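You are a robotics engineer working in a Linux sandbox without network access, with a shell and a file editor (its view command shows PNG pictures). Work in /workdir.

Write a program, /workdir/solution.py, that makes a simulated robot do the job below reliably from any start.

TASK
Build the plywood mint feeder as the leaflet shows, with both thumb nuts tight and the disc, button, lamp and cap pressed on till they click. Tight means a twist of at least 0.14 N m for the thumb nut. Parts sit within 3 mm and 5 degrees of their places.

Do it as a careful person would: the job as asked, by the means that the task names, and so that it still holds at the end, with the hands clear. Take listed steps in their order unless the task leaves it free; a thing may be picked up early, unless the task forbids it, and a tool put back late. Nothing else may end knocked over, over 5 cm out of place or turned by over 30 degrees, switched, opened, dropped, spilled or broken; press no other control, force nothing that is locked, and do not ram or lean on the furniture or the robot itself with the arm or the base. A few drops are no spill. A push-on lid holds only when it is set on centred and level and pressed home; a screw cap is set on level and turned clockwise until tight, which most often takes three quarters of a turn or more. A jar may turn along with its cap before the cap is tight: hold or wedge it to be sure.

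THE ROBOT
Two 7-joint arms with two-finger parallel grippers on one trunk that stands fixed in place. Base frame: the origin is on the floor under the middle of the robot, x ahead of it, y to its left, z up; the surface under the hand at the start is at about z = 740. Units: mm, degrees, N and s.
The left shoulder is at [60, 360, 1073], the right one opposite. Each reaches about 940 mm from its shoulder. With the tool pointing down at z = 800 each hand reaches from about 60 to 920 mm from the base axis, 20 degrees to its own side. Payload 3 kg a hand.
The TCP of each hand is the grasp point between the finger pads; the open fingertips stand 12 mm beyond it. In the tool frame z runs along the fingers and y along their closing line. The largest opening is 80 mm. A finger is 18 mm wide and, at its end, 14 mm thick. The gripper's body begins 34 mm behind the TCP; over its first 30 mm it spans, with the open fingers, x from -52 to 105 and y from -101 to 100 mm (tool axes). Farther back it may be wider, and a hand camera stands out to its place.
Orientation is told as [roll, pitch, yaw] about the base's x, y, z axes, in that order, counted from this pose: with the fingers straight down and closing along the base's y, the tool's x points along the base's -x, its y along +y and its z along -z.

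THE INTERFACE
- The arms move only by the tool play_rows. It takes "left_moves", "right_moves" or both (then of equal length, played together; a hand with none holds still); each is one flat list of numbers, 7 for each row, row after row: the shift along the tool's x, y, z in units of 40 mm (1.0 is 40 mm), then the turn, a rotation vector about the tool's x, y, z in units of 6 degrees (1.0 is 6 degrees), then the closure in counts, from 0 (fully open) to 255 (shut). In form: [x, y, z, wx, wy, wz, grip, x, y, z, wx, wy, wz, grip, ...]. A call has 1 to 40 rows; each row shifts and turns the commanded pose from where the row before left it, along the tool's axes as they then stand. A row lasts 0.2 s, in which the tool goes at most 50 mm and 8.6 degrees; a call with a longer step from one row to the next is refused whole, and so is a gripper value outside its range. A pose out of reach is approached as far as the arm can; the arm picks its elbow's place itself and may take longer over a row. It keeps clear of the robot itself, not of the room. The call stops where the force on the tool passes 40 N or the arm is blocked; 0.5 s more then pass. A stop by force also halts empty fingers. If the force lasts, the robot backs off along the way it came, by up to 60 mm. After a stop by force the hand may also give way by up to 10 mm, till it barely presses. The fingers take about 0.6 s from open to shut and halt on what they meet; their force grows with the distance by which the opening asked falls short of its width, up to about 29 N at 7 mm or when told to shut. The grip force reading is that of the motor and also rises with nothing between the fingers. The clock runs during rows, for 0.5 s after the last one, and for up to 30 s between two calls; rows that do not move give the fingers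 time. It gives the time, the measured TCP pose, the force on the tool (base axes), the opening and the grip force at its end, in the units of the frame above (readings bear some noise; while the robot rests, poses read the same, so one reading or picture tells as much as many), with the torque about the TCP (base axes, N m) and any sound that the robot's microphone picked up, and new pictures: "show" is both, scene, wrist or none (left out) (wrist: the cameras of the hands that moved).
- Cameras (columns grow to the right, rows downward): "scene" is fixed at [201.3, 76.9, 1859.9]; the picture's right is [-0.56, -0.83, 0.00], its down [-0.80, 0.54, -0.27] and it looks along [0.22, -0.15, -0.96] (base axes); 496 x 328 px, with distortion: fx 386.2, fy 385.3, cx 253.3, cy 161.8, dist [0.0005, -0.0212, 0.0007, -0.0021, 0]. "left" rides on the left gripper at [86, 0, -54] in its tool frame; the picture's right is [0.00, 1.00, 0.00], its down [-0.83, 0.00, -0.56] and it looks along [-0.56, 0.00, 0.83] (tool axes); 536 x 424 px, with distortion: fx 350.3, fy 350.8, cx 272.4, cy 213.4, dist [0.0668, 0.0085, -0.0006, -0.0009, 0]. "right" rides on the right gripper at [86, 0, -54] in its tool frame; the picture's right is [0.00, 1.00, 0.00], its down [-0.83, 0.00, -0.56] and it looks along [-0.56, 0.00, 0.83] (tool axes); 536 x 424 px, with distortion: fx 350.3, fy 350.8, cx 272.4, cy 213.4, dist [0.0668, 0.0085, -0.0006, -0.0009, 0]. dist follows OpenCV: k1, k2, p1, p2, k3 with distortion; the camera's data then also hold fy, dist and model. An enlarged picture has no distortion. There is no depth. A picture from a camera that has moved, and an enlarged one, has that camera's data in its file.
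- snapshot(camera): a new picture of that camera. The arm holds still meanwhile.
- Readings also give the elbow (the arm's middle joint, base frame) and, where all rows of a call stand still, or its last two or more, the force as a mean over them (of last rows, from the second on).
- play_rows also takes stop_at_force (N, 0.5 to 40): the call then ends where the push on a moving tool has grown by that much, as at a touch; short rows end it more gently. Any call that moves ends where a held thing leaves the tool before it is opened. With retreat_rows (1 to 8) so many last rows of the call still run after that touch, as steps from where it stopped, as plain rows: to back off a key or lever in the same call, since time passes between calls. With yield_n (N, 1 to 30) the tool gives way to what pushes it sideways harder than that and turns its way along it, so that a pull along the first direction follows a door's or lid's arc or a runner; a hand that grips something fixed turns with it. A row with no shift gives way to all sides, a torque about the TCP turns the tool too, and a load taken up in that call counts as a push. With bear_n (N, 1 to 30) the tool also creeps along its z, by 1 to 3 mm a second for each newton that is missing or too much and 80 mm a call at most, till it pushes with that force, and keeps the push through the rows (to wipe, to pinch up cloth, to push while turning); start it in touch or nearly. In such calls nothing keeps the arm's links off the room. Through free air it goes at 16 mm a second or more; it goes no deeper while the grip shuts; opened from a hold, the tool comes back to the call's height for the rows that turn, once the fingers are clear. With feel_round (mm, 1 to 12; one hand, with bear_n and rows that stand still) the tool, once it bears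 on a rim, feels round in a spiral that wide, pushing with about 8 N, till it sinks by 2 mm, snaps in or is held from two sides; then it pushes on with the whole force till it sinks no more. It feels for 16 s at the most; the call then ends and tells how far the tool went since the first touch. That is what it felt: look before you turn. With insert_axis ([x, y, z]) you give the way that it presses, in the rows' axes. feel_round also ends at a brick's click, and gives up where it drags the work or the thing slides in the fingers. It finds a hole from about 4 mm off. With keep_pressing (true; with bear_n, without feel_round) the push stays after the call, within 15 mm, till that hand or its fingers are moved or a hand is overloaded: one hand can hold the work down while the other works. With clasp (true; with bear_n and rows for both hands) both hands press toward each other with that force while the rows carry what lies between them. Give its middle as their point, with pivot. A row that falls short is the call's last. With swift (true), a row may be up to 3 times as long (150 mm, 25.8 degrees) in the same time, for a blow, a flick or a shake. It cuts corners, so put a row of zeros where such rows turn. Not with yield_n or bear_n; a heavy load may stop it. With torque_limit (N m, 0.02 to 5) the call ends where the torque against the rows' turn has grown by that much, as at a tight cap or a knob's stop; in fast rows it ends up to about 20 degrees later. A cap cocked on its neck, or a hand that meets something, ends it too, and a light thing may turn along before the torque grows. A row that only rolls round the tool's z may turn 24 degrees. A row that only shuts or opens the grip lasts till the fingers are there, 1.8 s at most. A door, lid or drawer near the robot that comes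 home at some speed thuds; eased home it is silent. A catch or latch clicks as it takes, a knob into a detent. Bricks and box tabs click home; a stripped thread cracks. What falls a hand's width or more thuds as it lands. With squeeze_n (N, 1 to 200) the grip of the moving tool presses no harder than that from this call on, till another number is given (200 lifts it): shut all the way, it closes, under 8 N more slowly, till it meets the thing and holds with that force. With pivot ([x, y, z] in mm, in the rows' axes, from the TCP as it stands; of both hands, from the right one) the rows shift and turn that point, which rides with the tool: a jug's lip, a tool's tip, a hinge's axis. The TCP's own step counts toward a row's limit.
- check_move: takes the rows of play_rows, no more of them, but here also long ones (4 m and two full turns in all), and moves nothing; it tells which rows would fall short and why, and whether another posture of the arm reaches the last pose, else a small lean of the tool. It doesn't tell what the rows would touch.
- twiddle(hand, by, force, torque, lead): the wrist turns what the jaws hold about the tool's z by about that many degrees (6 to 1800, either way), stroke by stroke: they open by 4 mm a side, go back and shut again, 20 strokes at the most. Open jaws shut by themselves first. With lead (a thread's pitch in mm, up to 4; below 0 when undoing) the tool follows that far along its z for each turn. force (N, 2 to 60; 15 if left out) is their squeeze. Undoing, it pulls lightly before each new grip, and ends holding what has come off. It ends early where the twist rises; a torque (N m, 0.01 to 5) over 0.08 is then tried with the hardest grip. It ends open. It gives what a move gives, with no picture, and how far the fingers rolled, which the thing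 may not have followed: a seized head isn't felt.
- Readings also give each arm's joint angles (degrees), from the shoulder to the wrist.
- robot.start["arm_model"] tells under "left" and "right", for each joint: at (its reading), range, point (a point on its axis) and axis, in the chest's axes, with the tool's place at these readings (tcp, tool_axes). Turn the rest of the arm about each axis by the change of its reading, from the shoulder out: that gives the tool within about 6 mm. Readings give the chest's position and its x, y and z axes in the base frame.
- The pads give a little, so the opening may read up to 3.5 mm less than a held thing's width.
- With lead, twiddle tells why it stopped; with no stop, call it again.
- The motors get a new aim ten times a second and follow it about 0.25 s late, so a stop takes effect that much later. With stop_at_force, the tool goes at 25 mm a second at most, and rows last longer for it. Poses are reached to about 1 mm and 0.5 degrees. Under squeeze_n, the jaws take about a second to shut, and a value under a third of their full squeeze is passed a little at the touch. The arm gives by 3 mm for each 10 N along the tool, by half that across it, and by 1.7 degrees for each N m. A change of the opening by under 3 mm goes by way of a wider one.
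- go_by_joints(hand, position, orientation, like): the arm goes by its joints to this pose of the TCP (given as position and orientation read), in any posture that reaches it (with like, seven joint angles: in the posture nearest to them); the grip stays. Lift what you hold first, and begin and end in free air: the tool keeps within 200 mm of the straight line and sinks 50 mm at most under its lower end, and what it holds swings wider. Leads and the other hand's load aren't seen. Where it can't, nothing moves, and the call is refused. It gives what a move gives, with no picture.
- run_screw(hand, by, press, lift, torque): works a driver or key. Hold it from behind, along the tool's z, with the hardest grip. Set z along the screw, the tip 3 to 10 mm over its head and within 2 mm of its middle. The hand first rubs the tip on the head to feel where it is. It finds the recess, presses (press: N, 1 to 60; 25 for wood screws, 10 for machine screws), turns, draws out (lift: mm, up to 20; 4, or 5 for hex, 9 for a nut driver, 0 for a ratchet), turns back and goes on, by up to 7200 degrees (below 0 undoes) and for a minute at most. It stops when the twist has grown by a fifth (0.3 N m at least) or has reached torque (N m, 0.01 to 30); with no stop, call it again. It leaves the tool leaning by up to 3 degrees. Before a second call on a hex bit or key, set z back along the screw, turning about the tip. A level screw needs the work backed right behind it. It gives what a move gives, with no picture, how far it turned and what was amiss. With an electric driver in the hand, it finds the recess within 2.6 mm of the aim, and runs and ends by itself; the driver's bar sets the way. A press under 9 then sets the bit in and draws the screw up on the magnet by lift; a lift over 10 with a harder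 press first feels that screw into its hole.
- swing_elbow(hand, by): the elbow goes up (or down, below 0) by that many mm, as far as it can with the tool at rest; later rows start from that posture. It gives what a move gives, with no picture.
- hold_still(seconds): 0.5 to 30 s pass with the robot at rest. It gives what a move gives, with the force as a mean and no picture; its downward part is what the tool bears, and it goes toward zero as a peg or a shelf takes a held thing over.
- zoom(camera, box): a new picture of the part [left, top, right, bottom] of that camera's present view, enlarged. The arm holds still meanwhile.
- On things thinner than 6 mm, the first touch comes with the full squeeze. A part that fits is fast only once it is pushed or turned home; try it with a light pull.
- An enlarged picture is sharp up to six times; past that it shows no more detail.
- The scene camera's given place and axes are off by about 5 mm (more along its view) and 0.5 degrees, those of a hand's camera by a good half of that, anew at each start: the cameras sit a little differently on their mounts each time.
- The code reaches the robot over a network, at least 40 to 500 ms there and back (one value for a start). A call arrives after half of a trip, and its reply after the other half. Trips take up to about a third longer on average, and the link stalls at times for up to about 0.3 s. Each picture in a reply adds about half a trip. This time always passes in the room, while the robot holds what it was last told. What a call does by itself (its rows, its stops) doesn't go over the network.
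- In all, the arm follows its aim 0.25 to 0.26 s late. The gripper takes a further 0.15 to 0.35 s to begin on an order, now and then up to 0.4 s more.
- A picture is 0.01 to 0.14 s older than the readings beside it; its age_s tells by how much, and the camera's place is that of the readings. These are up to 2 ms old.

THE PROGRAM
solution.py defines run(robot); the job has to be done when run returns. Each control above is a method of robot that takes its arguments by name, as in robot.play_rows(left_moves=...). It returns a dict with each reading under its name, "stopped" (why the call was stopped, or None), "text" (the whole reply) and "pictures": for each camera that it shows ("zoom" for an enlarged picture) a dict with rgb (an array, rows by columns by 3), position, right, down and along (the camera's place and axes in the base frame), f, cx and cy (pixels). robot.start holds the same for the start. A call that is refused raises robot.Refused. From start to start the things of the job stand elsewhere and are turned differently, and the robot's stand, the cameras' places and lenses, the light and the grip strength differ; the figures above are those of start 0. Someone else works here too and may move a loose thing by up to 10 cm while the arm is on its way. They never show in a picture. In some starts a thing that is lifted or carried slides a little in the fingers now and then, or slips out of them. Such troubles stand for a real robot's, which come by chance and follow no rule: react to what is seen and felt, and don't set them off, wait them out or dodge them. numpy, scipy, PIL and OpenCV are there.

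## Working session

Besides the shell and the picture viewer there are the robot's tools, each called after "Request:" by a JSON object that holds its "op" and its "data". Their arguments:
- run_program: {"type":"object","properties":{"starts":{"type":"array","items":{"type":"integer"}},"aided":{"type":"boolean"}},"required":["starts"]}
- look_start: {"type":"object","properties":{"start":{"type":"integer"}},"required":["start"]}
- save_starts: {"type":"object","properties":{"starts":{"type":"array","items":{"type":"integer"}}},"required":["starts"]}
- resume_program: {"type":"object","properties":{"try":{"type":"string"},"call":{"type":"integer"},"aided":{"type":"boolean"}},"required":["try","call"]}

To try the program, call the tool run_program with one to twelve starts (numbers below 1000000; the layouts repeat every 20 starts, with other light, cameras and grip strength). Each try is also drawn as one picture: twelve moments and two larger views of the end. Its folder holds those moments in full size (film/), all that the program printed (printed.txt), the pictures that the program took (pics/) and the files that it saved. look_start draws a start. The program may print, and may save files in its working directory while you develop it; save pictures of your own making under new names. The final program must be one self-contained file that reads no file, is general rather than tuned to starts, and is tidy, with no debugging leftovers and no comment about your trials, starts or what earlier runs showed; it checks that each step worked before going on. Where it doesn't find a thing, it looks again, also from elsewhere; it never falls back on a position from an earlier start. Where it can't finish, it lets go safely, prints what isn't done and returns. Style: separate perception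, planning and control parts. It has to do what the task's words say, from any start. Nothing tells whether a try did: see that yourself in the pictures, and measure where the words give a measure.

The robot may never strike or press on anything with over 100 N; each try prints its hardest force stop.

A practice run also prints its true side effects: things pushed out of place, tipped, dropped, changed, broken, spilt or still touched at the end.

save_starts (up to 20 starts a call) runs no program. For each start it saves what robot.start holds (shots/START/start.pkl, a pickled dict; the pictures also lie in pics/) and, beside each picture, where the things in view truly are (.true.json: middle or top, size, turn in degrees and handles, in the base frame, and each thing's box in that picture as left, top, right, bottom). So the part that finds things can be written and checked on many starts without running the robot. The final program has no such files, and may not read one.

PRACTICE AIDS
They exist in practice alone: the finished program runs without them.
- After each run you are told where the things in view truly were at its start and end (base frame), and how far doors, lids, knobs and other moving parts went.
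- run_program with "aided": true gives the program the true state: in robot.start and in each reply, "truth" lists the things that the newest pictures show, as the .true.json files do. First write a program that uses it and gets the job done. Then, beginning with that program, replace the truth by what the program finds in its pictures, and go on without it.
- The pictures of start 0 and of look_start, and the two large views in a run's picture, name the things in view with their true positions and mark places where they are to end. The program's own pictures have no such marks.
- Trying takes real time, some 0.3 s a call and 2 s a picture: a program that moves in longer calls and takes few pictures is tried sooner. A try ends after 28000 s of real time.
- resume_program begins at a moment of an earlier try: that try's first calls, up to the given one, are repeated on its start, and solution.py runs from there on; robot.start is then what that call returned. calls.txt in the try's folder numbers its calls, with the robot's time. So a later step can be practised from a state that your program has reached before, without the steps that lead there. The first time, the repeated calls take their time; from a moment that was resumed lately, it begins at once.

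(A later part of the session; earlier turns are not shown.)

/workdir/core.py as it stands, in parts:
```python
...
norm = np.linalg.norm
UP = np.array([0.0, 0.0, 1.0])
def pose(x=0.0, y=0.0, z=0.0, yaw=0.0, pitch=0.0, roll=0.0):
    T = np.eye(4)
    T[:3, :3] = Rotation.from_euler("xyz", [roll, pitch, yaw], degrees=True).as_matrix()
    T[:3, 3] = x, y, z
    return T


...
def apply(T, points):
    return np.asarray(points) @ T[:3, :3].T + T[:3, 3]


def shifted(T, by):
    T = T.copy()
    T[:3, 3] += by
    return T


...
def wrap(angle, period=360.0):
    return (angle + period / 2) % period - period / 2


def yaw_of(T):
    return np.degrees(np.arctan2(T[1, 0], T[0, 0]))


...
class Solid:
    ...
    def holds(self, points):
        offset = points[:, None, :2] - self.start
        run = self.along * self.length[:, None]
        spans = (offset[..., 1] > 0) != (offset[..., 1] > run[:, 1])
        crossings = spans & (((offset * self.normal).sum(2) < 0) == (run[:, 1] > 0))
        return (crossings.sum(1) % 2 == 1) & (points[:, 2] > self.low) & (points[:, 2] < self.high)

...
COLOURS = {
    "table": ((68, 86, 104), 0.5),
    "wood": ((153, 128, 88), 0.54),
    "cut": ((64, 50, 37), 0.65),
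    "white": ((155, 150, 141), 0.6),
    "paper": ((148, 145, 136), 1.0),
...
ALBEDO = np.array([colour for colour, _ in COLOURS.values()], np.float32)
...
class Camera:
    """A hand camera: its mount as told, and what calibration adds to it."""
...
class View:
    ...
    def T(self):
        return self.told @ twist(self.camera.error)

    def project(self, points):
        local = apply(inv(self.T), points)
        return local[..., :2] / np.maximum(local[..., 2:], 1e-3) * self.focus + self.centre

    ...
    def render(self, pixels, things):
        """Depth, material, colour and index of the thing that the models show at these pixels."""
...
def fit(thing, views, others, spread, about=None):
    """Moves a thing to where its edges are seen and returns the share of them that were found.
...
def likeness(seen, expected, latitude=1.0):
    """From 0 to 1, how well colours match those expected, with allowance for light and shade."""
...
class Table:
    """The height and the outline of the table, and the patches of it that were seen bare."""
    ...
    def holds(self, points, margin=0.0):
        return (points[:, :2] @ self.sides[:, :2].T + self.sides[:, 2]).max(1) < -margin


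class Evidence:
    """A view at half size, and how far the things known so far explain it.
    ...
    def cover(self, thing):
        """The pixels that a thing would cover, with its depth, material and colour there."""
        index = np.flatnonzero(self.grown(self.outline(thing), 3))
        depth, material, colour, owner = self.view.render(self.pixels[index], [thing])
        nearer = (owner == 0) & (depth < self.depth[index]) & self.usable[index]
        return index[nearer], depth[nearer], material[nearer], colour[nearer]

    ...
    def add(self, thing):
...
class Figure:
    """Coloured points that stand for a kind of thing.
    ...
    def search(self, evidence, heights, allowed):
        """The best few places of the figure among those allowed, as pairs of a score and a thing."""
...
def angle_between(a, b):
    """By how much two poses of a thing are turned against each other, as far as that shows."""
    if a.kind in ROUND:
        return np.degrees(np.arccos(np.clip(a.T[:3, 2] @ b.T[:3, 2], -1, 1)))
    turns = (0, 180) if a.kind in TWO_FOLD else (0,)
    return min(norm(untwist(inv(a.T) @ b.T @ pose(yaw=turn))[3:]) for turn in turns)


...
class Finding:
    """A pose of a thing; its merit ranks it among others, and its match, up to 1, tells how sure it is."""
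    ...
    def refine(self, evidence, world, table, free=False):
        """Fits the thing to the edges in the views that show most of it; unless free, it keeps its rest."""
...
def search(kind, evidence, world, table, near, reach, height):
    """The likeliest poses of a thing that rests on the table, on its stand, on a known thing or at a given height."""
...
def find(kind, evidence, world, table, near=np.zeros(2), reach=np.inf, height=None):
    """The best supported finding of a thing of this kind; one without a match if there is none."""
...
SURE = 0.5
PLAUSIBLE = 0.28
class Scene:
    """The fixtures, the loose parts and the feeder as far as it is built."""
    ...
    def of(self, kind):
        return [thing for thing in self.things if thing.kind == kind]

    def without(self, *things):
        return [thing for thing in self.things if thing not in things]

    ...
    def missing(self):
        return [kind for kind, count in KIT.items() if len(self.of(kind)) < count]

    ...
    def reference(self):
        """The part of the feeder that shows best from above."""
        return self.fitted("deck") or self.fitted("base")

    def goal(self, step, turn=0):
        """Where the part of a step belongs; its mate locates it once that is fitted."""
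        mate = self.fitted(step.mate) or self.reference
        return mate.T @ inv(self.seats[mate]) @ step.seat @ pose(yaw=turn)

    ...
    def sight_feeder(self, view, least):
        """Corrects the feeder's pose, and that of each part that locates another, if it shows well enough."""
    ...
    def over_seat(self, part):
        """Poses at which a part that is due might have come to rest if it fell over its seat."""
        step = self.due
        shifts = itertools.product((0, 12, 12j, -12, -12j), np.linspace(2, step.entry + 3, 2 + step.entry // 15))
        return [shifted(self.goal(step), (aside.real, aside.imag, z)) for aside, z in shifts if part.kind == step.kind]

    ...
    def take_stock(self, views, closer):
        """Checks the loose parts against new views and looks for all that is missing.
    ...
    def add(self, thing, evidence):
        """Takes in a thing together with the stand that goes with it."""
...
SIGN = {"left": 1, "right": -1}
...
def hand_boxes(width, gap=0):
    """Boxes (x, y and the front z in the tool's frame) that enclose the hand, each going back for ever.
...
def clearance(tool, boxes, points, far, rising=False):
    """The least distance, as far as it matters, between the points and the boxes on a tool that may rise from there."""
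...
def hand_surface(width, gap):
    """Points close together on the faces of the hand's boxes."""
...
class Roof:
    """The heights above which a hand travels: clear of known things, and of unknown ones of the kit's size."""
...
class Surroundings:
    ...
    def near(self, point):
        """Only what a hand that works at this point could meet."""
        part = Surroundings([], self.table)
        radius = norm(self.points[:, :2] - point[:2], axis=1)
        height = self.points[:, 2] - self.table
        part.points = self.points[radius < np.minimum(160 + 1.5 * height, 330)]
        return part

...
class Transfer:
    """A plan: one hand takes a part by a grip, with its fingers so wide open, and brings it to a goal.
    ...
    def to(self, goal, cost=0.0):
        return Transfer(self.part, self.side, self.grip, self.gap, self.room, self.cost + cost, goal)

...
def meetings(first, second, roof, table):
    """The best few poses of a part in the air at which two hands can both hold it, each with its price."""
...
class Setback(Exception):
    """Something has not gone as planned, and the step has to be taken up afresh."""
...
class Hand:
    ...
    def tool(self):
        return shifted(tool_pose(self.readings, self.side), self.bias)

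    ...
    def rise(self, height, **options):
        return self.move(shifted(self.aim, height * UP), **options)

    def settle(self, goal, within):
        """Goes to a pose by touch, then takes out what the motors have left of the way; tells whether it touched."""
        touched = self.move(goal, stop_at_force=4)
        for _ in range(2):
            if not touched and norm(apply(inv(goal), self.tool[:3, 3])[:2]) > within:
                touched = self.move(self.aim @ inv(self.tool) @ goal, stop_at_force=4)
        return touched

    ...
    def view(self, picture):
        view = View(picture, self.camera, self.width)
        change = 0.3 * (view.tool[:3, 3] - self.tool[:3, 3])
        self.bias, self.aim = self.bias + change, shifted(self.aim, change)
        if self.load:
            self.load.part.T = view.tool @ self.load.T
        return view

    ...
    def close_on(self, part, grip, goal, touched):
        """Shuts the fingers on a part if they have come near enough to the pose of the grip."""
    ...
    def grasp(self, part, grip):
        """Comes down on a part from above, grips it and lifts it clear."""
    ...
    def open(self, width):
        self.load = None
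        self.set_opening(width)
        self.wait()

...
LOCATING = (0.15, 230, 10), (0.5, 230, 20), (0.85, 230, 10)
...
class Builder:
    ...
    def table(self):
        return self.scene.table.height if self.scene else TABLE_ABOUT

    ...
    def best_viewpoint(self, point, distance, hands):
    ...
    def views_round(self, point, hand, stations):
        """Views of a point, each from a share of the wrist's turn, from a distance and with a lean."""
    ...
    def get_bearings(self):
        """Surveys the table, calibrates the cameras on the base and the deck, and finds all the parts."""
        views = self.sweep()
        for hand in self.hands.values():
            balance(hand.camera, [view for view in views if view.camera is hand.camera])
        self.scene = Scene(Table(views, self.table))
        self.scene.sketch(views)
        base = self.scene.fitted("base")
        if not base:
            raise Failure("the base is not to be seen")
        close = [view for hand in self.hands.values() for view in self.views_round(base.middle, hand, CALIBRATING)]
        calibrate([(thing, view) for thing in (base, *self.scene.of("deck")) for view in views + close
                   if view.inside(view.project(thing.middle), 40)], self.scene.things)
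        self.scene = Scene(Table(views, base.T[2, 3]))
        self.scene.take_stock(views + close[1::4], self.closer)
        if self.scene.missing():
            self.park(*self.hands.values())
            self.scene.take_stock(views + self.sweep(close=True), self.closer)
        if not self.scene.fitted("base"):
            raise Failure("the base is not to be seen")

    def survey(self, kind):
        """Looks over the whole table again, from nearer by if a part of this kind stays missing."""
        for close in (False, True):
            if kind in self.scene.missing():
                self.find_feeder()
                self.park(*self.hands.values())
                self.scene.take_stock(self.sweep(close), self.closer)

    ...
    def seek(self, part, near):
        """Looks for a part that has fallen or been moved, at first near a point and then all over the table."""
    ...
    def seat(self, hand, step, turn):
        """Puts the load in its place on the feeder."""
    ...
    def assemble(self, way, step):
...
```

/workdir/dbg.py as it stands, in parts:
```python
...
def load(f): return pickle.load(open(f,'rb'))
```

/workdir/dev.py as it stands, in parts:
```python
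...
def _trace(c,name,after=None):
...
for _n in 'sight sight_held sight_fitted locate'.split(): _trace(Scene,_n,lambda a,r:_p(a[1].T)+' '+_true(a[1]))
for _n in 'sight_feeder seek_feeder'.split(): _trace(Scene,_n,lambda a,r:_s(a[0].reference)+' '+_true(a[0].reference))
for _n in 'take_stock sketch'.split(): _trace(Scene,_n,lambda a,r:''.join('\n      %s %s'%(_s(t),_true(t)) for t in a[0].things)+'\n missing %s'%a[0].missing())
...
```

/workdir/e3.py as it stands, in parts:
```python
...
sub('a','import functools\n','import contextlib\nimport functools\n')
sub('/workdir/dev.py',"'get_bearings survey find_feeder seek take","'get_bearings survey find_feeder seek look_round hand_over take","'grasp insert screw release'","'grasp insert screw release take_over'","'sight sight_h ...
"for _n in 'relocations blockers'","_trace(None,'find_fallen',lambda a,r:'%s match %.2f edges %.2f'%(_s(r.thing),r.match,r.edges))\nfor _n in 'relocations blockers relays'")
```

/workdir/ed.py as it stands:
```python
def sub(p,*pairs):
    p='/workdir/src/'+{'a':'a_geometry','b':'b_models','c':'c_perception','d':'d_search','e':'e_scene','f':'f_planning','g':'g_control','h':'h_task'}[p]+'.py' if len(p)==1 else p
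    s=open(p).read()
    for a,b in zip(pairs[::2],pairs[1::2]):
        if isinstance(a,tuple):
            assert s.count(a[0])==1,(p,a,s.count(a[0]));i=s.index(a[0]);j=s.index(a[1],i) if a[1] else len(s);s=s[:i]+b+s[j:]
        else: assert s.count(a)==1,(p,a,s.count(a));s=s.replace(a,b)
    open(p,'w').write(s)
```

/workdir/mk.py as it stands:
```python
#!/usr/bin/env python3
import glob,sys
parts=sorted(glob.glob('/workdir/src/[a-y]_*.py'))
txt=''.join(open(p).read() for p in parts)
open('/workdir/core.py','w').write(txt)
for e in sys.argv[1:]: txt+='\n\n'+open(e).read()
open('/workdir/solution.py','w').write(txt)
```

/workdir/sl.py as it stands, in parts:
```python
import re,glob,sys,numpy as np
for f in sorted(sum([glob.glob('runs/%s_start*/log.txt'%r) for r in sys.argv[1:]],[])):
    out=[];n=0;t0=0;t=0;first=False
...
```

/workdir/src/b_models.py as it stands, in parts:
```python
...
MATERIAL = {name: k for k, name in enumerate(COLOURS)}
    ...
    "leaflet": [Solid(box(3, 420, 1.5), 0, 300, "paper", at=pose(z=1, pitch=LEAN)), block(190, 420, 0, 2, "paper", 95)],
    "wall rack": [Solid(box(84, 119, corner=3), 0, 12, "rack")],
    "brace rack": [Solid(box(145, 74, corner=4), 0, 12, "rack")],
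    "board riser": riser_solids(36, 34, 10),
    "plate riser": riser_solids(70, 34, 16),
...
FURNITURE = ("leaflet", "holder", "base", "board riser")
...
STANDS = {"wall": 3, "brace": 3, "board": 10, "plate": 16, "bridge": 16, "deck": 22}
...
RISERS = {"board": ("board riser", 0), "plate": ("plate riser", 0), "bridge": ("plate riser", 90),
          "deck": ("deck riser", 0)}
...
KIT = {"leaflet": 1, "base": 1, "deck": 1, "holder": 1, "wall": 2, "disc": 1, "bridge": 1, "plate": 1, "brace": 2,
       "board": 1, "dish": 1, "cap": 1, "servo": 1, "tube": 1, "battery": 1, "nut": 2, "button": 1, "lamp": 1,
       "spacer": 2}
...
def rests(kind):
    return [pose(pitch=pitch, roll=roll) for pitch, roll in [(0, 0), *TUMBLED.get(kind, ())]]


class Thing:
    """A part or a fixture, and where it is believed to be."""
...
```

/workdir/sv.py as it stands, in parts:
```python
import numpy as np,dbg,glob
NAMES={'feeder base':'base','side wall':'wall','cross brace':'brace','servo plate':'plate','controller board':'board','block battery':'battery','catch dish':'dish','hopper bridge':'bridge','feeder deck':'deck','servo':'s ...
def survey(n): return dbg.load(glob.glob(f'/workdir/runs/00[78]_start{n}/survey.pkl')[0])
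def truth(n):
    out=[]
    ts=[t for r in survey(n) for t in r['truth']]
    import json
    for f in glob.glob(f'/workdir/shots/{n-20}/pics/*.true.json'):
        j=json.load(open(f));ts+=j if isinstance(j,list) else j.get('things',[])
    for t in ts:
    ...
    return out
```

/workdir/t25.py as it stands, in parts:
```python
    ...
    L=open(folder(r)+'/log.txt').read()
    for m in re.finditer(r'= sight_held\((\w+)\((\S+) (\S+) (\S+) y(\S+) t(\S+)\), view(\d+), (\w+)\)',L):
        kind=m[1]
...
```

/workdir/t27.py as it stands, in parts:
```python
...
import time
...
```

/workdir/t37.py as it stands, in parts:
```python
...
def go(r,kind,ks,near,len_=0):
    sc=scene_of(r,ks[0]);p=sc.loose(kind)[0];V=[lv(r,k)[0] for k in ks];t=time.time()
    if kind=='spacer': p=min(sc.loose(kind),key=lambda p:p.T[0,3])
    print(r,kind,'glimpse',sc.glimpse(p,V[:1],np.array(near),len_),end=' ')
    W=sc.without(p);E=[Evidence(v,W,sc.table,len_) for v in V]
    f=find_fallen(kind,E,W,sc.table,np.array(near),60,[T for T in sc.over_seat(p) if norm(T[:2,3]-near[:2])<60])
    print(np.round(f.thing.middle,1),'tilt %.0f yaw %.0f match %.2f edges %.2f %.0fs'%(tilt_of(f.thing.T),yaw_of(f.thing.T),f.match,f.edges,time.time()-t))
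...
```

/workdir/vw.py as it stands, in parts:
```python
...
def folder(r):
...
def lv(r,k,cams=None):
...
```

```bash
cd /workdir && cat t29.py; sed -n 1,25p t11.py; cat t18.py | head -30
```

```text
from t19 import *
def plan_map(things,label,marks=()):
    s=.62;im=np.full((int(560*s),int(1250*s),3),60,np.uint8)
    P=lambda p:np.int32(np.c_[(625-p[...,1].ravel())*s,(840-p[...,0].ravel())*s])
    for t in sorted(things,key=lambda t:t.cloud[:,2].max()):
        if t.kind=='leaflet': continue
        for so in sorted(t.solids,key=lambda so:so.high):
            c=apply(t.T@so.at,so.cloud(6.));col=tuple(min(255,int(1.5*v)) for v in COLOURS[so.face][0][::-1]);h=cv2.convexHull(P(c));cv2.fillConvexPoly(im,h,col);cv2.polylines(im,[h],True,(0,0,0))
    for t in things:
        if t.radius<55 or t.kind=='wall': cv2.putText(im,t.kind[:4]+('%d'%(t.T[2,3]-740) if t.T[2,3]>741 and t.kind in ROUND else ''),tuple(int(v) for v in P(t.middle)[0]+[6,-4]),0,.36,(0,255,255),1)
    cv2.putText(im,label,(4,16),0,.55,(0,255,255),1);return im
if __name__=='__main__': dbg.sheet([plan_map(world(int(n)).things,n) for n in sys.argv[1:]],2,'v/a.png')
import os;os.environ['OMP_NUM_THREADS']=os.environ['OPENBLAS_NUM_THREADS']='1'
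from core import *
from sv import *
import sys,time,pickle,core
cv2.setNumThreads(1)
def views(n):
    S=survey(n);C={s:Camera(S[0],s) for s in SIGN}
    V=[View(r['pictures'][s],C[s],80) for r in S for s in SIGN]
    for c in C.values(): balance(c,[v for v in V if v.camera is c])
    for s in SIGN: C[s].error=dbg.load('cal.pkl')[n][s]
    return V
def short(t): return '%d/%d'%(tilt_of(t.T),t.T[2,3]-740+.5)
if __name__=='__main__':
  for n in map(int,sys.argv[1:]):
    V=views(n);t0=time.time();S=Scene(Table(V,740.));T=truth(n);out=[];M={};f0=core.find
    def spy(*a,**k): r=f0(*a,**k);M[r.thing]=r.match;return r
    core.find=spy;cl=[]
    S.take_stock(V,lambda p:cl.append(p) or []);core.find=f0
    for t in S.things:
        k=t.kind;s=M.get(t,1)
        tt=[(norm(np.array(o['centre'])-t.middle),o) for o in T if NAMES.get(o['name'])==k];d,o=min(tt,key=lambda a:a[0]) if tt else (-1,None)
        dy=0 if o is None or k in ROUND or tilt_of(t.T)>5 else wrap(yaw_of(t.T)-o['yaw'],180 if k in TWO_FOLD else 360)
        if len(sys.argv)==2: print('%-10s'%k,t.T[:3,3].round(0),short(t),'err %.0f %.0f'%(d,dy),'%.2f'%s)
        elif (d>4 and k!='nut') or abs(dy)>8 or s<.5 or tilt_of(t.T)>5 or (k in ROUND and t.T[2,3]>741): out.append('%s %s e%.0f y%.0f q%.2f'%(k,short(t),d,dy,s))
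    print(n,'%.0fs'%(time.time()-t0),'closer',len(cl),'missing',S.missing(),'; '.join(out),flush=True);pickle.dump([(t.kind,t.T) for t in S.things],open(f'v/w{n}.pkl','wb'))
from t11 import *
n=int(sys.argv[1]);V=views(n);tb=Table(V,740.);W0=[Thing(k,T) for k,T in dbg.load(f'v/w{n}.pkl')];T=truth(n);order=list(KIT)
for kind in sys.argv[2:]:
    W=[t for t in W0 if t.kind not in order or order.index(t.kind)<order.index(kind)] if kind!='leaflet' else []
    E=[Evidence(v,W,tb) for v in V]
    print(kind,[(np.round(o['centre']),o.get('yaw')) for o in T if NAMES.get(o['name'])==kind])
    for f in search(kind,E,W,tb,np.zeros(2),np.inf,None)[:8]:
        a='%s %s y%.0f s%.1f'%(f.thing.middle.round(),short(f.thing),yaw_of(f.thing.T),f.merit);f.refine(E,W,tb);g,c=sum(e.gain(f.thing) for e in E)
        print('  ',a,'->',f.thing.middle.round(),'y%.0f merit %.1f match %.2f gain %.0f/%.0f'%(yaw_of(f.thing.T),f.merit,f.match,g,c))
```

```bash
cd /workdir && cat > e1.py <<'EOF'
from ed import sub
sub('e',
('''        self.things.append(thing)
        if thing.kind == "base":''',None),
'''        self.things.append(thing)
        if thing.kind == "base":
            self.seats[thing] = np.eye(4)
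        for e in evidence:
            e.add(thing)
        if thing.kind in STANDS and thing.kind not in self.stood:
            for stand in self.stands(thing, evidence):
                self.add(stand, evidence)

    def stands(self, part, evidence):
        """The rack or riser that goes with a part, in a list that is empty if that is not known yet."""
        name, turn = RISERS.get(part.kind, (part.kind + " rack", 0))
        height = self.table.height
        raised = [other for other in self.of(part.kind) if abs(other.T[2, 3] - height - STANDS[part.kind]) < 2]
        if name in FURNITURE:
            self.stood.add(part.kind)
            found = find(name, evidence, self.things, self.table, part.middle, 30 if raised else np.inf)
            if found.match > PLAUSIBLE:
                return [found.thing]
        if len(raised) < KIT[part.kind]:
            return []
        self.stood.add(part.kind)
        stand = Thing(name, pose(*np.mean([other.T[:2, 3] for other in raised], 0), height, yaw_of(part.T) + turn))
        if part.kind not in RISERS:
            Finding(stand).refine(evidence, self.things, self.table)
            for other in raised:
                Finding(other).refine(evidence, [stand, *self.without(other)], self.table)
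        return [stand]
''')
EOF
python3 e1.py && python3 mk.py && cat > rg.py <<'EOF'
# regression of the first stocktaking on saved runs
from t27 import *
import re
cv2.setNumThreads(1)
def first_after(r):
    L=open(folder(r)+'/log.txt').read();i=L.index('> carry_out');return max([20]+[int(k) for k in re.findall(r'view(\d+)',L[:i])]),int(re.search(r'view(\d+)',L[i:]).group(1))
def survey_of(r):
    last,nxt=first_after(r);v,W=lv(r,nxt);cams={}
    for s in SIGN: cams[s]=Camera.__new__(Camera);vars(cams[s]).update(v.d['cam'][s])
    return [lv(r,k,cams)[0] for k in range(1,nxt)],W,v.d['table']
if __name__=='__main__':
  for r in sys.argv[1:]:
    V,W,h=survey_of(r);t0=time.time();S=Scene(Table(V[:12],h));M={};f0=core.find;cl=[]
    def spy(*a,**k): x=f0(*a,**k);M[x.thing]=x.match;return x
    def closer(p):
        got=[v for v in V[20:] if norm(v.project(p)-v.centre)<40][:1];cl.append('+' if got else '-');return got
    core.find=spy;S.take_stock(V[:12]+V[12:20][1::4],closer);core.find=f0;out=[]
    for t in S.things:
        if t.kind=='board riser':
            rack=S.of('wall rack')[0];b=S.of('board')[0];true=rack.T[:2,3]+[120,0];out.append('riser err %s y%.0f (board off %s) q%.2f'%(np.round(t.T[:2,3]-true),wrap(yaw_of(t.T)-90,180),np.round(b.T[:2,3]-true),M.get(t,0)));continue
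        c=[(norm(o.middle-t.middle),o) for o in W if o.kind==t.kind];d,o=min(c,key=lambda a:a[0]) if c else (-1,t)
        if abs(d)>2.5 or d<0 or angle_between(t,o)>8 or M.get(t,1)<.5: out.append('%s e%.0f a%.0f q%.2f'%(t.kind,d,angle_between(t,o),M.get(t,1)))
    print(r,'%.0fs'%(time.time()-t0),''.join(cl),S.missing(),'; '.join(out),flush=True)
EOF
ls -d runs/02[012]*; (python3 rg.py 22_63 22_73 22_60 22_70 21_41 21_44 21_45 21_46 > p1.txt 2>&1 &); python3 rg.py 21_48 21_49 21_52 21_54 20_40 20_43 20_47 20_50 > p2.txt 2>&1; sleep 20; cat p1.txt p2.txt
```

```text
runs/020_start40
runs/020_start43
runs/020_start47
runs/020_start50
runs/021_start41
runs/021_start44
runs/021_start45
runs/021_start46
runs/021_start48
runs/021_start49
runs/021_start52
runs/021_start54
runs/022_start60
runs/022_start63
runs/022_start70
runs/022_start73
Still running in the background as job /tmp/bash_jobs.1000/a4ff69edc8d3 (pid 7258).
```

```bash
sleep 120; cd /workdir; cat p1.txt p2.txt
```

```text
22_63 83s +- [] plate riser e0 a180 q1.00; brace rack e0 a180 q1.00; riser err [1. 0.] y-0 (board off [16. 20.]) q0.65; spacer e298 a90 q0.41
22_73 88s + [] plate riser e0 a180 q1.00; riser err [-4.  8.] y-4 (board off [-4.  8.]) q0.00
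22_60 85s + [] brace rack e0 a180 q1.00; riser err [-2.  0.] y-11 (board off [-2.  0.]) q0.00
22_70 95s ++ [] brace e0 a0 q0.49; riser err [5. 7.] y-7 (board off [5. 7.]) q0.00
21_41 98s +++ [] plate riser e0 a180 q1.00; riser err [-3.  4.] y-1 (board off [-3.  4.]) q0.00; cap e0 a0 q0.48; button e5 a0 q0.44
21_44 84s  [] brace rack e0 a180 q1.00; riser err [ 1. -3.] y-3 (board off [ 1. -3.]) q0.00
21_45 88s  [] wall rack e0 a180 q1.00; plate riser e0 a180 q1.00; riser err [3. 0.] y0 (board off [3. 0.]) q0.00
21_48 85s ++ [] brace rack e0 a180 q1.00; riser err [-0.  0.] y1 (board off [-179.  -76.]) q0.72; button e0 a0 q0.47
21_49 82s  [] plate riser e0 a180 q1.00; plate riser e0 a180 q1.00; riser err [-3. -6.] y3 (board off [-3. -6.]) q0.00
21_52 94s + [] plate riser e0 a180 q1.00; brace rack e0 a180 q1.00; riser err [-5.  1.] y-0 (board off [-5.  1.]) q0.00; servo e2 a0 q0.47
21_54 93s +++ ['cap'] riser err [-0. -0.] y0 (board off [-0. -0.]) q0.00; button e0 a0 q0.41
20_40 88s ++ [] disc e0 a121 q0.93; plate riser e0 a180 q1.00; riser err [-2. -0.] y-11 (board off [-2. -0.]) q0.00
20_43 95s + [] brace rack e0 a180 q1.00; riser err [1. 0.] y0 (board off [16. 20.]) q0.70
20_47 84s  [] plate riser e0 a180 q1.00; brace rack e0 a180 q1.00; riser err [-1. -1.] y-0 (board off [ 91. 115.]) q0.93
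```

```bash
cd /workdir; cat p1.txt p2.txt | grep -E "21_46|20_50"; grep -E "find\((cap)" runs/021_start54/log.txt | head -8 | sed 's/\[[0-9]*\], \[[0-9]*\], Table//' | cut -c1-120; grep -E "find\((spacer)" runs/022_start63/log.txt | head -4 | sed 's/\[[0-9]*\], \[[0-9]*\], Table//'| cut -c1-120;  grep -E "find\((disc)|sight\(disc" runs/020_start40/log.txt | head -4 | sed 's/\[[0-9]*\], \[[0-9]*\], Table//'| cut -c1-150; grep -E "find\((button)|sight\(button" runs/021_start41/log.txt | head -4 | sed 's/\[[0-9]*\], \[[0-9]*\], Table//'| cut -c1-170
```

```text
20_50 95s ++ ['leaflet'] plate riser e0 a180 q1.00; brace e0 a0 q0.40; brace rack e0 a180 q1.00; riser err [6. 7.] y-7 (board off [6. 7.]) q0.00
    = find(cap, ) -> Finding cap(0.0 0.0 0.0 y0.0 t0.0) match 0.00 cpu0.5
    = find(cap, ) -> Finding cap(0.0 0.0 0.0 y0.0 t0.0) match 0.00 cpu0.9
    = find(spacer, ) -> Finding spacer(653.9 -214.0 739.7 y93.8 t0.0) match 0.67 cpu2.8
    = find(spacer, ) -> Finding spacer(353.3 -480.7 739.7 y-147.6 t0.0) match 0.68 cpu3.8
        = find(spacer, ) -> Finding spacer(638.2 -246.0 746.1 y152.9 t90.0) match 0.91 cpu2.2
    = find(disc, ) -> Finding disc(625.8 156.7 740.3 y4.3 t0.0) match 0.78 cpu5.7
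    = sight(disc(625.8 156.6 740.3 y3.6 t0.0), view89, 110) -> True (625.9 156.7 740.3 y4.0 t0.0)  cpu0.5
    = find(button, ) -> Finding button(369.0 -110.9 753.0 y170.0 t0.0) match 0.42 cpu3.0
    = find(button, ) -> Finding button(368.8 -111.0 754.0 y2.5 t0.0) match 0.46 cpu2.8
    = sight(button(368.8 -111.0 754.0 y2.5 t0.0), view68, 110) -> True (369.6 -111.2 754.0 y2.2 t0.0) belief-truth [-0.42 -0.2   0.6 ] yaw 51.2 cpu0.4
```

```bash
cd /workdir; tail -3 p1.txt | cut -c1-200; grep -E "find\((leaflet)" runs/020_start50/log.txt | head -4 | sed 's/\[[0-9]*\], \[[0-9]*\], Table//'| cut -c1-150; cat > e1.py <<'EOF'
from ed import sub
sub('d',
('''        """By how many pixels a thing would explain''','''    def add(self, thing):'''),
'''        """By how many pixels a thing would explain the view better, and how many it would cover, but for wood on wood."""
        index, _, material, colour = self.cover(thing)
        like = np.maximum(likeness(self.seen[index], colour), self.leniency * (1 - self.known[index]))
        telling = (material != MATERIAL["wood"]) | (self.material[index] != material)
        telling |= likeness(self.colour[index], colour) < 0.8
        return np.array([(like - self.known[index])[telling].sum(), telling.sum()])

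''',
('''def find_fallen(kind''','''    figure = Figure(kind)
'''),
'''def rough_poses(kind, evidence, world, table, near, reach):
    """Where a thing might rest at any height up to that of the things round it, the likeliest first."""
    ground = np.vstack([[(*near[:2], table.height)], *(thing.cloud for thing in world if thing.kind != "leaflet")])
    top = ground[norm(ground[:, :2] - near[:2], axis=1) < reach + Thing(kind, np.eye(4)).radius, 2].max()

    def allowed(places):
        return (norm(places[:, :2] - near[:2], axis=1) < reach) & table.holds(places)

    found = [pair for rest in rests(kind)
             for pair in Figure(kind, rest).search(evidence, np.arange(table.height, top + 8, 4), allowed)]
    return [thing for _, thing in sorted(found, key=lambda pair: -pair[0])]


def find_fallen(kind, evidence, world, table, near, reach, guesses):
    """The best supported finding of a thing that may also lean on others or lie near one of some guessed poses."""
    def rated(thing):
        gain, covered = sum(e.gain(thing) for e in evidence)
        return Finding(thing, gain / np.sqrt(covered + thing.bulk / 8))

    plain = find(kind, evidence, world, table, near, reach)
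    starts = rough_poses(kind, evidence, world, table, near, reach)[:6] + [plain.thing] * int(plain.gain > 0)
''')
sub('e',
('''    def over_seat(self, part):''','''    def sight_held'''),
'''    def over_seat(self, part):
        """Poses at which a part that is due might have come to rest if it fell over its seat."""
        step = self.due
        shifts = itertools.product((0, 12, 12j, -12, -12j), np.linspace(2, step.entry + 3, 2 + step.entry // 15))
        return [shifted(self.goal(step), (aside.real, aside.imag, z)) for aside, z in shifts if part.kind == step.kind]

    def locate(self, part, views, near, leniency):
        """Looks for a part that may lie in any way, in views from several sides; tells whether it is found."""
        world = self.without(part)
        evidence = [Evidence(view, world, self.table, leniency) for view in views]
        guesses = [T for T in self.over_seat(part) if norm(T[:2, 3] - near[:2]) < 60]
        found = find_fallen(part.kind, evidence, world, self.table, near, 60, guesses)
        sure = found.match > PLAUSIBLE and found.edges > SURE * (leniency > 0) or found.gain > 0 and found.edges > 0.8
        part.T = found.thing.T if sure else part.T
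        return sure

    def glimpse(self, part, views, near):
        """About where a part shows plainly in these views, in a list that is empty if it does not."""
        world = self.without(part)
        found = find(part.kind, [Evidence(view, world, self.table) for view in views], world, self.table, near, 300)
        return [found.thing.middle] if found.match > PLAUSIBLE / 2 else []

    def oddities(self, part, views, near):
        """A few places at which these views show something unexplained that might be a part."""
        world, places = self.without(part), []
        evidence = [Evidence(view, world, self.table, LENIENT) for view in views]
        for thing in rough_poses(part.kind, evidence, world, self.table, near, 400):
            if all(norm((thing.middle - place)[:2]) > 50 for place in places):
                places.append(thing.middle)
        return places[:3]

''',
'''PLAUSIBLE = 0.28
''','''PLAUSIBLE = 0.28
LENIENT = 0.8
''',
('''        for kind, count in KIT.items():
            known =''','''                looked = []'''),
'''        for part in sorted(before, key=lambda part: -part.bulk):
            if Finding(part).refine(evidence, self.things, self.table).match > PLAUSIBLE:
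                self.add(part, evidence)
        for kind, count in KIT.items():
            for _ in range(count - len(self.of(kind))):
                found = find(kind, evidence, self.things, self.table)
''',
'''    def sketch(self, views):''','''    def mark_bumps(self, tool, width):
        """Notes that something unknown lies under one of the fingertips."""
        self.things += [Thing("bump", tool @ pose(0, sign * (width / 2 + 7), 12)) for sign in (-1, 1)]

    def forget_bumps(self):
        self.things = self.without(*self.of("bump"))

    def sketch(self, views):''')
sub('h',
('''    def seek(self, part, near):''','''    # Handling'''),
'''    def seek(self, part, near):
        """Looks for a part that has fallen or been moved: near a point, over its seat and all over the table."""
        scene = self.scene
        self.within_reach.discard(part)
        wide = self.closer(near, 400)
        places = scene.glimpse(part, wide, near) + [Thing(part.kind, T).middle for T in scene.over_seat(part)[:1]]
        if any(self.look_round(part, place) for place in places):
            return
        others = scene.of(part.kind)
        scene.things.remove(part)
        self.survey(part.kind)
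        for found in set(scene.of(part.kind)) - set(others):
            self.look_round(found, found.middle)
        if part.kind in scene.missing():
            wide += self.closer(scene.reference.middle, 330)
            if any(self.look_round(part, place, LENIENT) for place in scene.oddities(part, wide, near)):
                scene.things.append(part)

    def look_round(self, part, point, leniency=0.0):
        """Finds how a part lies near a point, from three sides; tells whether it is there."""
        hand, _ = self.best_viewpoint(point, 230, self.hands.values())
        views = self.views_round(point, hand, LOCATING) if hand else []
        for view in views[:1]:
            self.scene.sight_feeder(view, 0.7)
        return len(views) > 1 and self.scene.locate(part, views, point, leniency)

''',
'''        self.spoilt.append(way)
        hand.grasp(part, way.grip)
        return hand''','''        self.spoilt.append(way)
        try:
            hand.grasp(part, way.grip)
        except Obstruction:
            self.scene.mark_bumps(hand.tool, hand.width)
            raise
        return hand''',
'''        self.spoilt.clear()
''','''        self.spoilt.clear()
        scene.forget_bumps()
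''',
'''            self.assemble(way, step)
        else:''','''            self.assemble(way, step)
        elif scene.of("bump"):
            scene.forget_bumps()
        else:''')
sub('g',
'''class Load:''','''class Obstruction(Setback):
    """The fingers have met something on their way to a part."""


class Load:''',
'''            if stopped and "asked" not in stopped and "feel_round" not in options:
                raise Setback(stopped)
''','''            touched = stopped and ("asked" in stopped or "force" in stopped and "stop_at_force" in options)
            if stopped and not touched and "feel_round" not in options:
                raise Setback(stopped)
''',
'''            raise Setback(f"the fingers do not get to the {part.kind}")''',
'''            raise (Obstruction if touched else Setback)(f"the fingers do not get to the {part.kind}")''',
('''        touched = self.settle(shifted(goal, height * UP), 1.0) or''','''        self.close_on(part, grip, goal, touched)'''),
'''        touched = self.settle(shifted(goal, height * UP), 1.0)
        for _ in range(2):
            if not touched and abs(goal[2, 3] - self.tool[2, 3]) > (1 if grip.depth < 10 else 0.6):
                touched = self.rise(goal[2, 3] - self.tool[2, 3], step=2, stop_at_force=5)
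''')
sub('f',
('''    pairs = []
    for first in firsts:''','''def rehearsal'''),
'''    found, roof = [], Roof(things, table)
    for first in firsts:
        cloud = apply(first.grip.T, hand_surface(first.grip.width, first.grip.width + 8))
        pairs = []
        for second in [way for way in seconds.values() if way.side != first.side][:60]:
            room = clearance(second.grip.T, hand_boxes(second.grip.width, second.gap), cloud, 12.0)
            pairs += [(first.cost + second.cost + 20 / room, second)] if room > 2 else []
        for cost, second in sorted(pairs, key=lambda pair: pair[0])[:2] if len(found) < 80 else ():
            found += [Transfer(part, second.side, second.grip, second.gap, first.room, cost + price, second.goal, first.to(T))
                      for price, T in meetings(first, second, roof, table)]
    return sorted(found, key=lambda way: way.cost)


''',
'''key=lambda meeting: meeting[0])[:4]''','''key=lambda meeting: meeting[0])[:2]''')
EOF
python3 e1.py; sed -i 's/scene_of(r,ks\[0\]);p=/scene_of(r,ks[0]);p=/; s/sc.glimpse(p,V\[:1\],np.array(near),len_)/np.round(sc.oddities(p,V[:2],np.array(near)) if len_ else sc.glimpse(p,V[:1],np.array(near)))/' t37.py; python3 mk.py; python3 t37.py
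```

```text
21_44 84s  [] brace rack e0 a180 q1.00; riser err [ 1. -3.] y-3 (board off [ 1. -3.]) q0.00
21_45 88s  [] wall rack e0 a180 q1.00; plate riser e0 a180 q1.00; riser err [3. 0.] y0 (board off [3. 0.]) q0.00
21_46 114s ++++-+ ['cap', 'button', 'spacer'] wall rack e0 a180 q1.00; plate riser e0 a180 q1.00; riser err [ 4. -5.] y8 (board off [ 4. -5.]) q0.00; nut e254 a0 q0.51; lamp e1 a2 q0.50
    = find(leaflet, ) -> Finding leaflet(849.8 22.8 740.4 y7.6 t0.0) match 0.63 cpu3.5
    = find(leaflet, ) -> Finding leaflet(752.8 15.0 740.1 y116.5 t0.0) match -0.73 cpu6.3
22_70 disc glimpse [] [626.8 -19.9 848.6] tilt 10 yaw -95 match 0.21 edges 0.93 12s
22_60 spacer glimpse [] [-0.   0.  12.5] tilt 0 yaw 0 match 0.00 edges 0.00 1s
22_60 spacer glimpse [[ 334.  -80.  772.]
 [ 429.  -27.  750.]
 [ 535. -266.  752.]] [334.  -81.3 768.5] tilt 0 yaw -125 match 0.36 edges 0.70 3s
22_63 bridge glimpse [] [0. 0. 3.] tilt 0 yaw 0 match 0.00 edges 0.00 1s
22_63 bridge glimpse [[494. -79. 743.]] [463.3 -97.8 773.7] tilt 73 yaw 60 match 0.63 edges 0.87 5s
```

```bash
cd /workdir; cat > e1.py <<'EOF'
from ed import sub
sub('h','''        self.scene = Scene(Table(views, base.T[2, 3]))
''','''        leaflets = self.scene.of("leaflet")
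        self.scene = Scene(Table(views, base.T[2, 3]))
        for leaflet in leaflets:
            fit(leaflet, views, [], (4, 4, 0, 0, 0, 1.5))
            self.scene.things.append(leaflet)
''')
sub('/workdir/dev.py',"for _n in 'sight_feeder seek_feeder'","for _n in 'glimpse oddities mark_bumps'.split(): _trace(Scene,_n,lambda a,r:str(np.round(r)) if r else '')\nfor _n in 'sight_feeder seek_feeder'")
EOF
python3 e1.py; python3 mk.py dev.py; (python3 rg.py 22_63 > p1.txt 2>&1 &); python3 rg.py 21_46 > p2.txt 2>&1; cat p1.txt p2.txt; grep -E "missing" runs/021_start46/log.txt | cut -c1-100; python3 t32.py 2>&1 | cut -c1-60 | head -8; python3 -m pyflakes core.py 2>&1 | head
```

```text
22_63 100s +- [] plate riser e0 a180 q1.00; brace rack e0 a180 q1.00; riser err [1. 0.] y-0 (board off [16. 20.]) q0.65; spacer e298 a90 q0.37
21_46 123s ++++-+ ['cap', 'button', 'spacer'] wall rack e0 a180 q1.00; plate riser e0 a180 q1.00; riser err [ 4. -5.] y8 (board off [ 4. -5.]) q0.00; nut e254 a0 q0.51; lamp e1 a2 q0.50
 missing ['holder', 'wall', 'disc', 'bridge', 'plate', 'brace', 'board', 'dish', 'cap', 'servo', 'tu
 missing ['cap', 'button', 'lamp'] cpu142.2
 missing ['cap', 'nut', 'button'] cpu84.7
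 missing ['board', 'cap', 'nut'] cpu34.0
 missing ['board', 'cap', 'nut', 'button'] cpu44.6
 missing ['cap', 'nut', 'button'] cpu26.9
['base', 'wall', 'wall', 'brace', 'board', 'dish', 'battery'
brace (520, 420) 32 6.3s left w 30 [35. 10. 15.] -> [-27.   
brace (600, -480) 32 8.2s right w 30 [-35.  10.  15.] -> [27
wall (520, 420) 24 6.6s left w 51.7 [-10. -41.  81.] -> [ 0.
wall (600, -480) 16 4.2s right w 51.7 [-10. -41.  81.] -> [ 
nut (520, 420) 80 18.6s left w 12 [-0.  0. -9.] -> [ 0.  0. 
nut (600, -480) 80 17.3s right w 12 [ 0.  0. -9.] -> [ 0.  0
cap (520, 420) 80 22.0s left w 33.9 [-0.  0. -2.] -> [ 0.  0
python3.13: No module named pyflakes
```

```bash
cd /workdir; grep -n "= take_stock" runs/021_start46/log.txt | cut -c1-60; awk '/= take_stock/{n++} n==2' runs/021_start46/log.txt | grep -E "^ +(nut|button|lamp|cap|spacer|tube|servo|holder|deck)" | cut -c1-110 | head -12; cat > t38.py <<'EOF'
from rg import *
V,W,h=survey_of('21_46');print(len(V))
tr={}
for v in V:
    for o in v.d['truth']: tr[(o['name'],tuple(np.round(np.array(o['centre'])/8)))]=o['centre']
print([(k[0],c) for k,c in tr.items() if any(w in k[0] for w in('nut','button','lamp','cap','spacer'))])
EOF
python3 t38.py
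```

```text
83:  = take_stock([14], method) -> None 
152:  = take_stock([36], method) -> None 
293:      = take_stock([12], method) -> None 
371:      = take_stock([24], method) -> None 
440:    = take_stock([12], method) -> None 
      deck riser(385.4 -289.7 740.4 y-90.0 t0.0) 
      holder(536.0 -265.1 740.4 y0.0 t0.0) 
      deck(385.5 -289.7 762.4 y-90.0 t0.0) belief-truth [ 0.55  0.32 -0.01] yaw -0.0
      servo(711.8 -232.5 740.4 y-129.3 t0.0) belief-truth [-0.21  0.5   0.39] yaw 0.7
      tube(535.6 277.2 740.4 y33.1 t0.0) belief-truth [0.57 0.21 0.89] yaw 43.1
      nut(484.5 -462.3 740.4 y140.3 t0.0) 
      lamp(593.3 -345.6 748.5 y69.4 t85.0) belief-truth [0.93 1.36 1.26] yaw -21.6
      spacer(408.0 -443.9 740.4 y-11.5 t0.0) belief-truth [-242.02 -149.89    0.89] yaw -47.5
      spacer(649.7 -293.5 740.4 y-17.8 t0.0) belief-truth [-0.25  0.54  0.89] yaw -53.8
57
[('spacer', [650.0, -294.0, 752.0]), ('start button', [613.0, -168.0, 756.0]), ('pilot lamp', [607.0, -352.0, 749.0]), ('spacer', [408.0, -444.0, 752.0])]
```

Request:
{"op": "look_start", "data": {"start": 46}}

```text
clock: 0.0
left_position: [408.3, 44.1, 1049.3]
left_orientation: [0.0, 0.0, 0.0]
left_contact_force: [0.3, -0.3, 0.7]
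left_moment: [0.0, -0.01, -0.01]
left_width: 80.3
left_gripper_force: 0.2
left_joint angles: [33.7, -11.9, 8.3, 135.2, 2.0, 56.6, 40.7]
left_elbow: [64.9, 343.9, 1399.1]
right_position: [461.2, -377.0, 998.2]
right_orientation: [0.0, 0.0, 0.0]
right_contact_force: [0.3, 0.3, 1.2]
right_moment: [-0.02, 0.01, 0.03]
right_width: 80.2
right_gripper_force: 0.0
right_joint angles: [-3.9, -19.6, 1.4, 151.2, 0.6, 48.4, -3.0]
right_elbow: [33.5, -355.0, 1397.7]
chest position: [-0.0, 0.1, 1073.0]
chest axes: [[1.0, 0.0004, 0.0], [-0.0004, 1.0, 0.0], [0.0, 0.0, 1.0]]
pictures: runs/023_start46/pics/000_scene.png, runs/023_start46/pics/000_right.png, runs/023_start46/pics/000_left.png
```

View /workdir/runs/023_start46/pics/000_right.png

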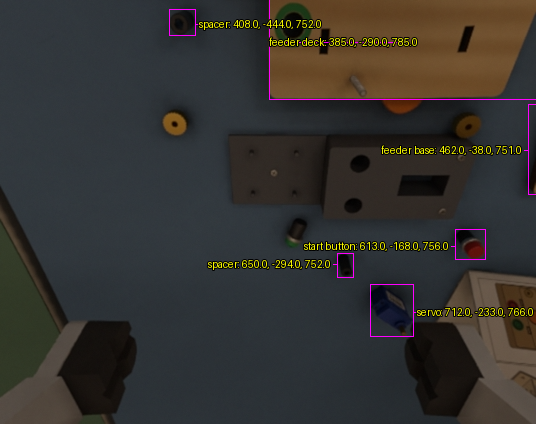

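```bash
cd /workdir; python3 vw.py "21_46:2,4,6,8,10,12:nut,button,lamp,cap,spacer"
```

```text
(no output)
```

View /workdir/v/a.png

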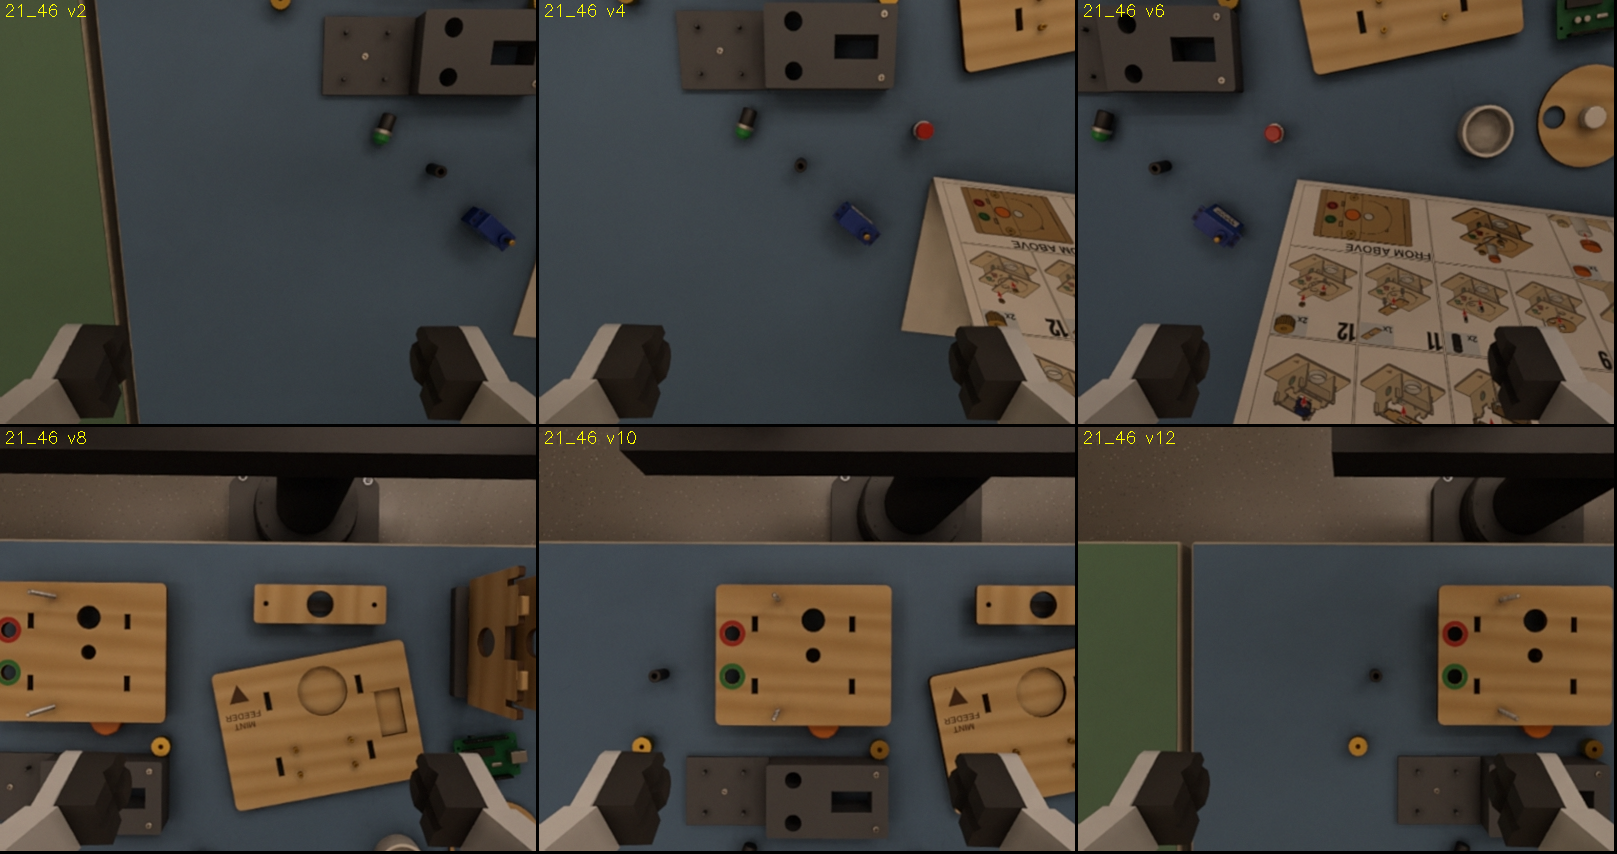

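```bash
cd /workdir; cat > t39.py <<'EOF'
from rg import *
import pickle
out={}
for r in '22_63 22_73 22_60 22_70 21_41 21_44 21_45 21_46 21_48 21_49 21_52 21_54 20_40 20_43 20_47 20_50'.split():
    V,W,h=survey_of(r)
    if r=='21_46':
        W+=[Thing('button',pose(613,-168,h))]
        for t in W[-1:]: fit(t,V[:12],W[:-1],(2,2,0,0,0,0))
    acc={}
    for k,v in enumerate(V[:20]):
        px=3.0*np.stack(np.meshgrid(np.arange(v.size[0]//3),np.arange(v.size[1]//3)),-1).reshape(-1,2)
        d,m,c,o=v.render(px,W);ok=np.ones(len(px),bool)
        for s in ((2,0),(-2,0),(0,2),(0,-2)):
            _,m2,c2,_=v.render(px+s,W);ok&=(m2==m)&(abs(c2-c).sum(1)<3)
        raw=v.smooth[px[:,1].astype(int),px[:,0].astype(int)];lev=abs(c-ALBEDO[m]).sum(1)<3
        tb=np.median(raw[ok&(m==0)&(likeness(raw*v.camera.gain,ALBEDO[0])>.5)],0) if (ok&(m==0)).sum()>500 else None
        if tb is None: continue
        for name,i in MATERIAL.items():
            sel=ok&lev&(m==i)
            if sel.sum()>=3 and i: acc.setdefault((v.d['side'],name),[]).append(np.r_[np.median(raw[sel],0),tb])
    out[r]={k:np.array(a) for k,a in acc.items()}
    print(r,flush=True,end=' ')
pickle.dump(out,open('v/col.pkl','wb'))
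EOF
timeout 570 python3 t39.py; cat > t40.py <<'EOF'
from core import *
import pickle
out=pickle.load(open('/workdir/v/col.pkl','rb'))
names='wood white red brass orange green blue grey'.split()
print('      table raw   ',*['%-12s'%n for n in names]);print(' '*18,*['%3d %3d %3d '%COLOURS[n][0] for n in names])
for r,a in out.items():
    s='right'
    f=lambda n:'%3d %3d %3d '%tuple(np.median(a[s,n][:,:3]/a[s,n][:,3:]*ALBEDO[0],0)) if (s,n) in a else ' '*12
    print(r,'%3d %3d %3d '%tuple(np.median(a[s,'wood'][:,3:],0)),*map(f,names))
EOF
python3 t40.py
```

```text
22_63 22_73 22_60 22_70 21_41 21_44 21_45 21_46 21_48 21_49 21_52 21_54 20_40 20_43 20_47 20_50       table raw    wood         white        red          brass        orange       green        blue         grey        
                   153 128  88  155 150 141  133  48  41  150 122  50  163  93  40   48 103  56   47  56  97   72  73  75 
22_63  78  92 100  152 127  86  162 157 147  137  44  38  171 141  62  164  89  29   54 100  54   46  55  99   65  66  66 
22_73  88 100 107  152 127  87  124 122 112  132  51  42  166 134  58  167  93  32   47 106  55   51  60 104   69  70  70 
22_60  80  93 102  157 131  88  125 120 110  130  47  39  144 109  46  176  98  33   46  97  54   61  68 107   70  71  71 
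22_70  71  88  99  158 130  87  125 121 110  137  46  36  166 129  49  175 101  43   48 101  53   39  49  93   34  33  31 
21_41  86 100 109  155 130  88  125 122 112  139  48  38  160 126  53  133  76  34   46 100  52   48  58 107   70  70  71 
21_44  90 102 111  155 131  89  148 146 139  135  45  36  132 103  42  159  92  38   49  98  53   42  50  89   72  72  72 
21_45  93 112 123  153 129  89  162 158 151  133  45  35  131 100  42  163  96  35   52  93  50   45  55  99   70  71  71 
21_46  44  50  54  165 134  84  128 121 108  138  44  30  163 123  41                53  92  46   33  43  93   69  67  66 
21_48  94 110 121  148 123  84  157 153 144  125  48  37  157 126  55  136  79  42   51  93  52   35  48  96   72  73  74 
21_49  93 108 119  152 127  87  123 120 112  138  45  36  145 116  49  156  88  30   52  97  53   54  61 105   71  71  71 
21_52  86 102 111  152 126  87  116 112 104  139  47  38  153 121  53  156  89  37   44  98  52   35  47  88   69  69  70 
21_54  81  96 106  149 123  83  167 162 152  129  49  42  134 102  42                52  93  51   49  59  99   68  68  68 
20_40  81  97 106  159 131  88  125 120 110  129  47  39  142 108  45  175  98  33   47  96  53   59  66 108   70  69  70 
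20_43  84 101 113  153 126  86  165 162 153  135  45  38  172 139  61  165  90  30   58  99  53   47  56 100   54  54  53 
20_47  77  95 105  157 130  88  123 118 108  140  46  40  152 119  49  164  90  41   49 108  58   58  69 117   75  76  76 
20_50  88 107 117  153 128  88  126 123 113  130  50  41  157 125  52  174 104  50   49 100  53   38  49  94   50  50  50 
```

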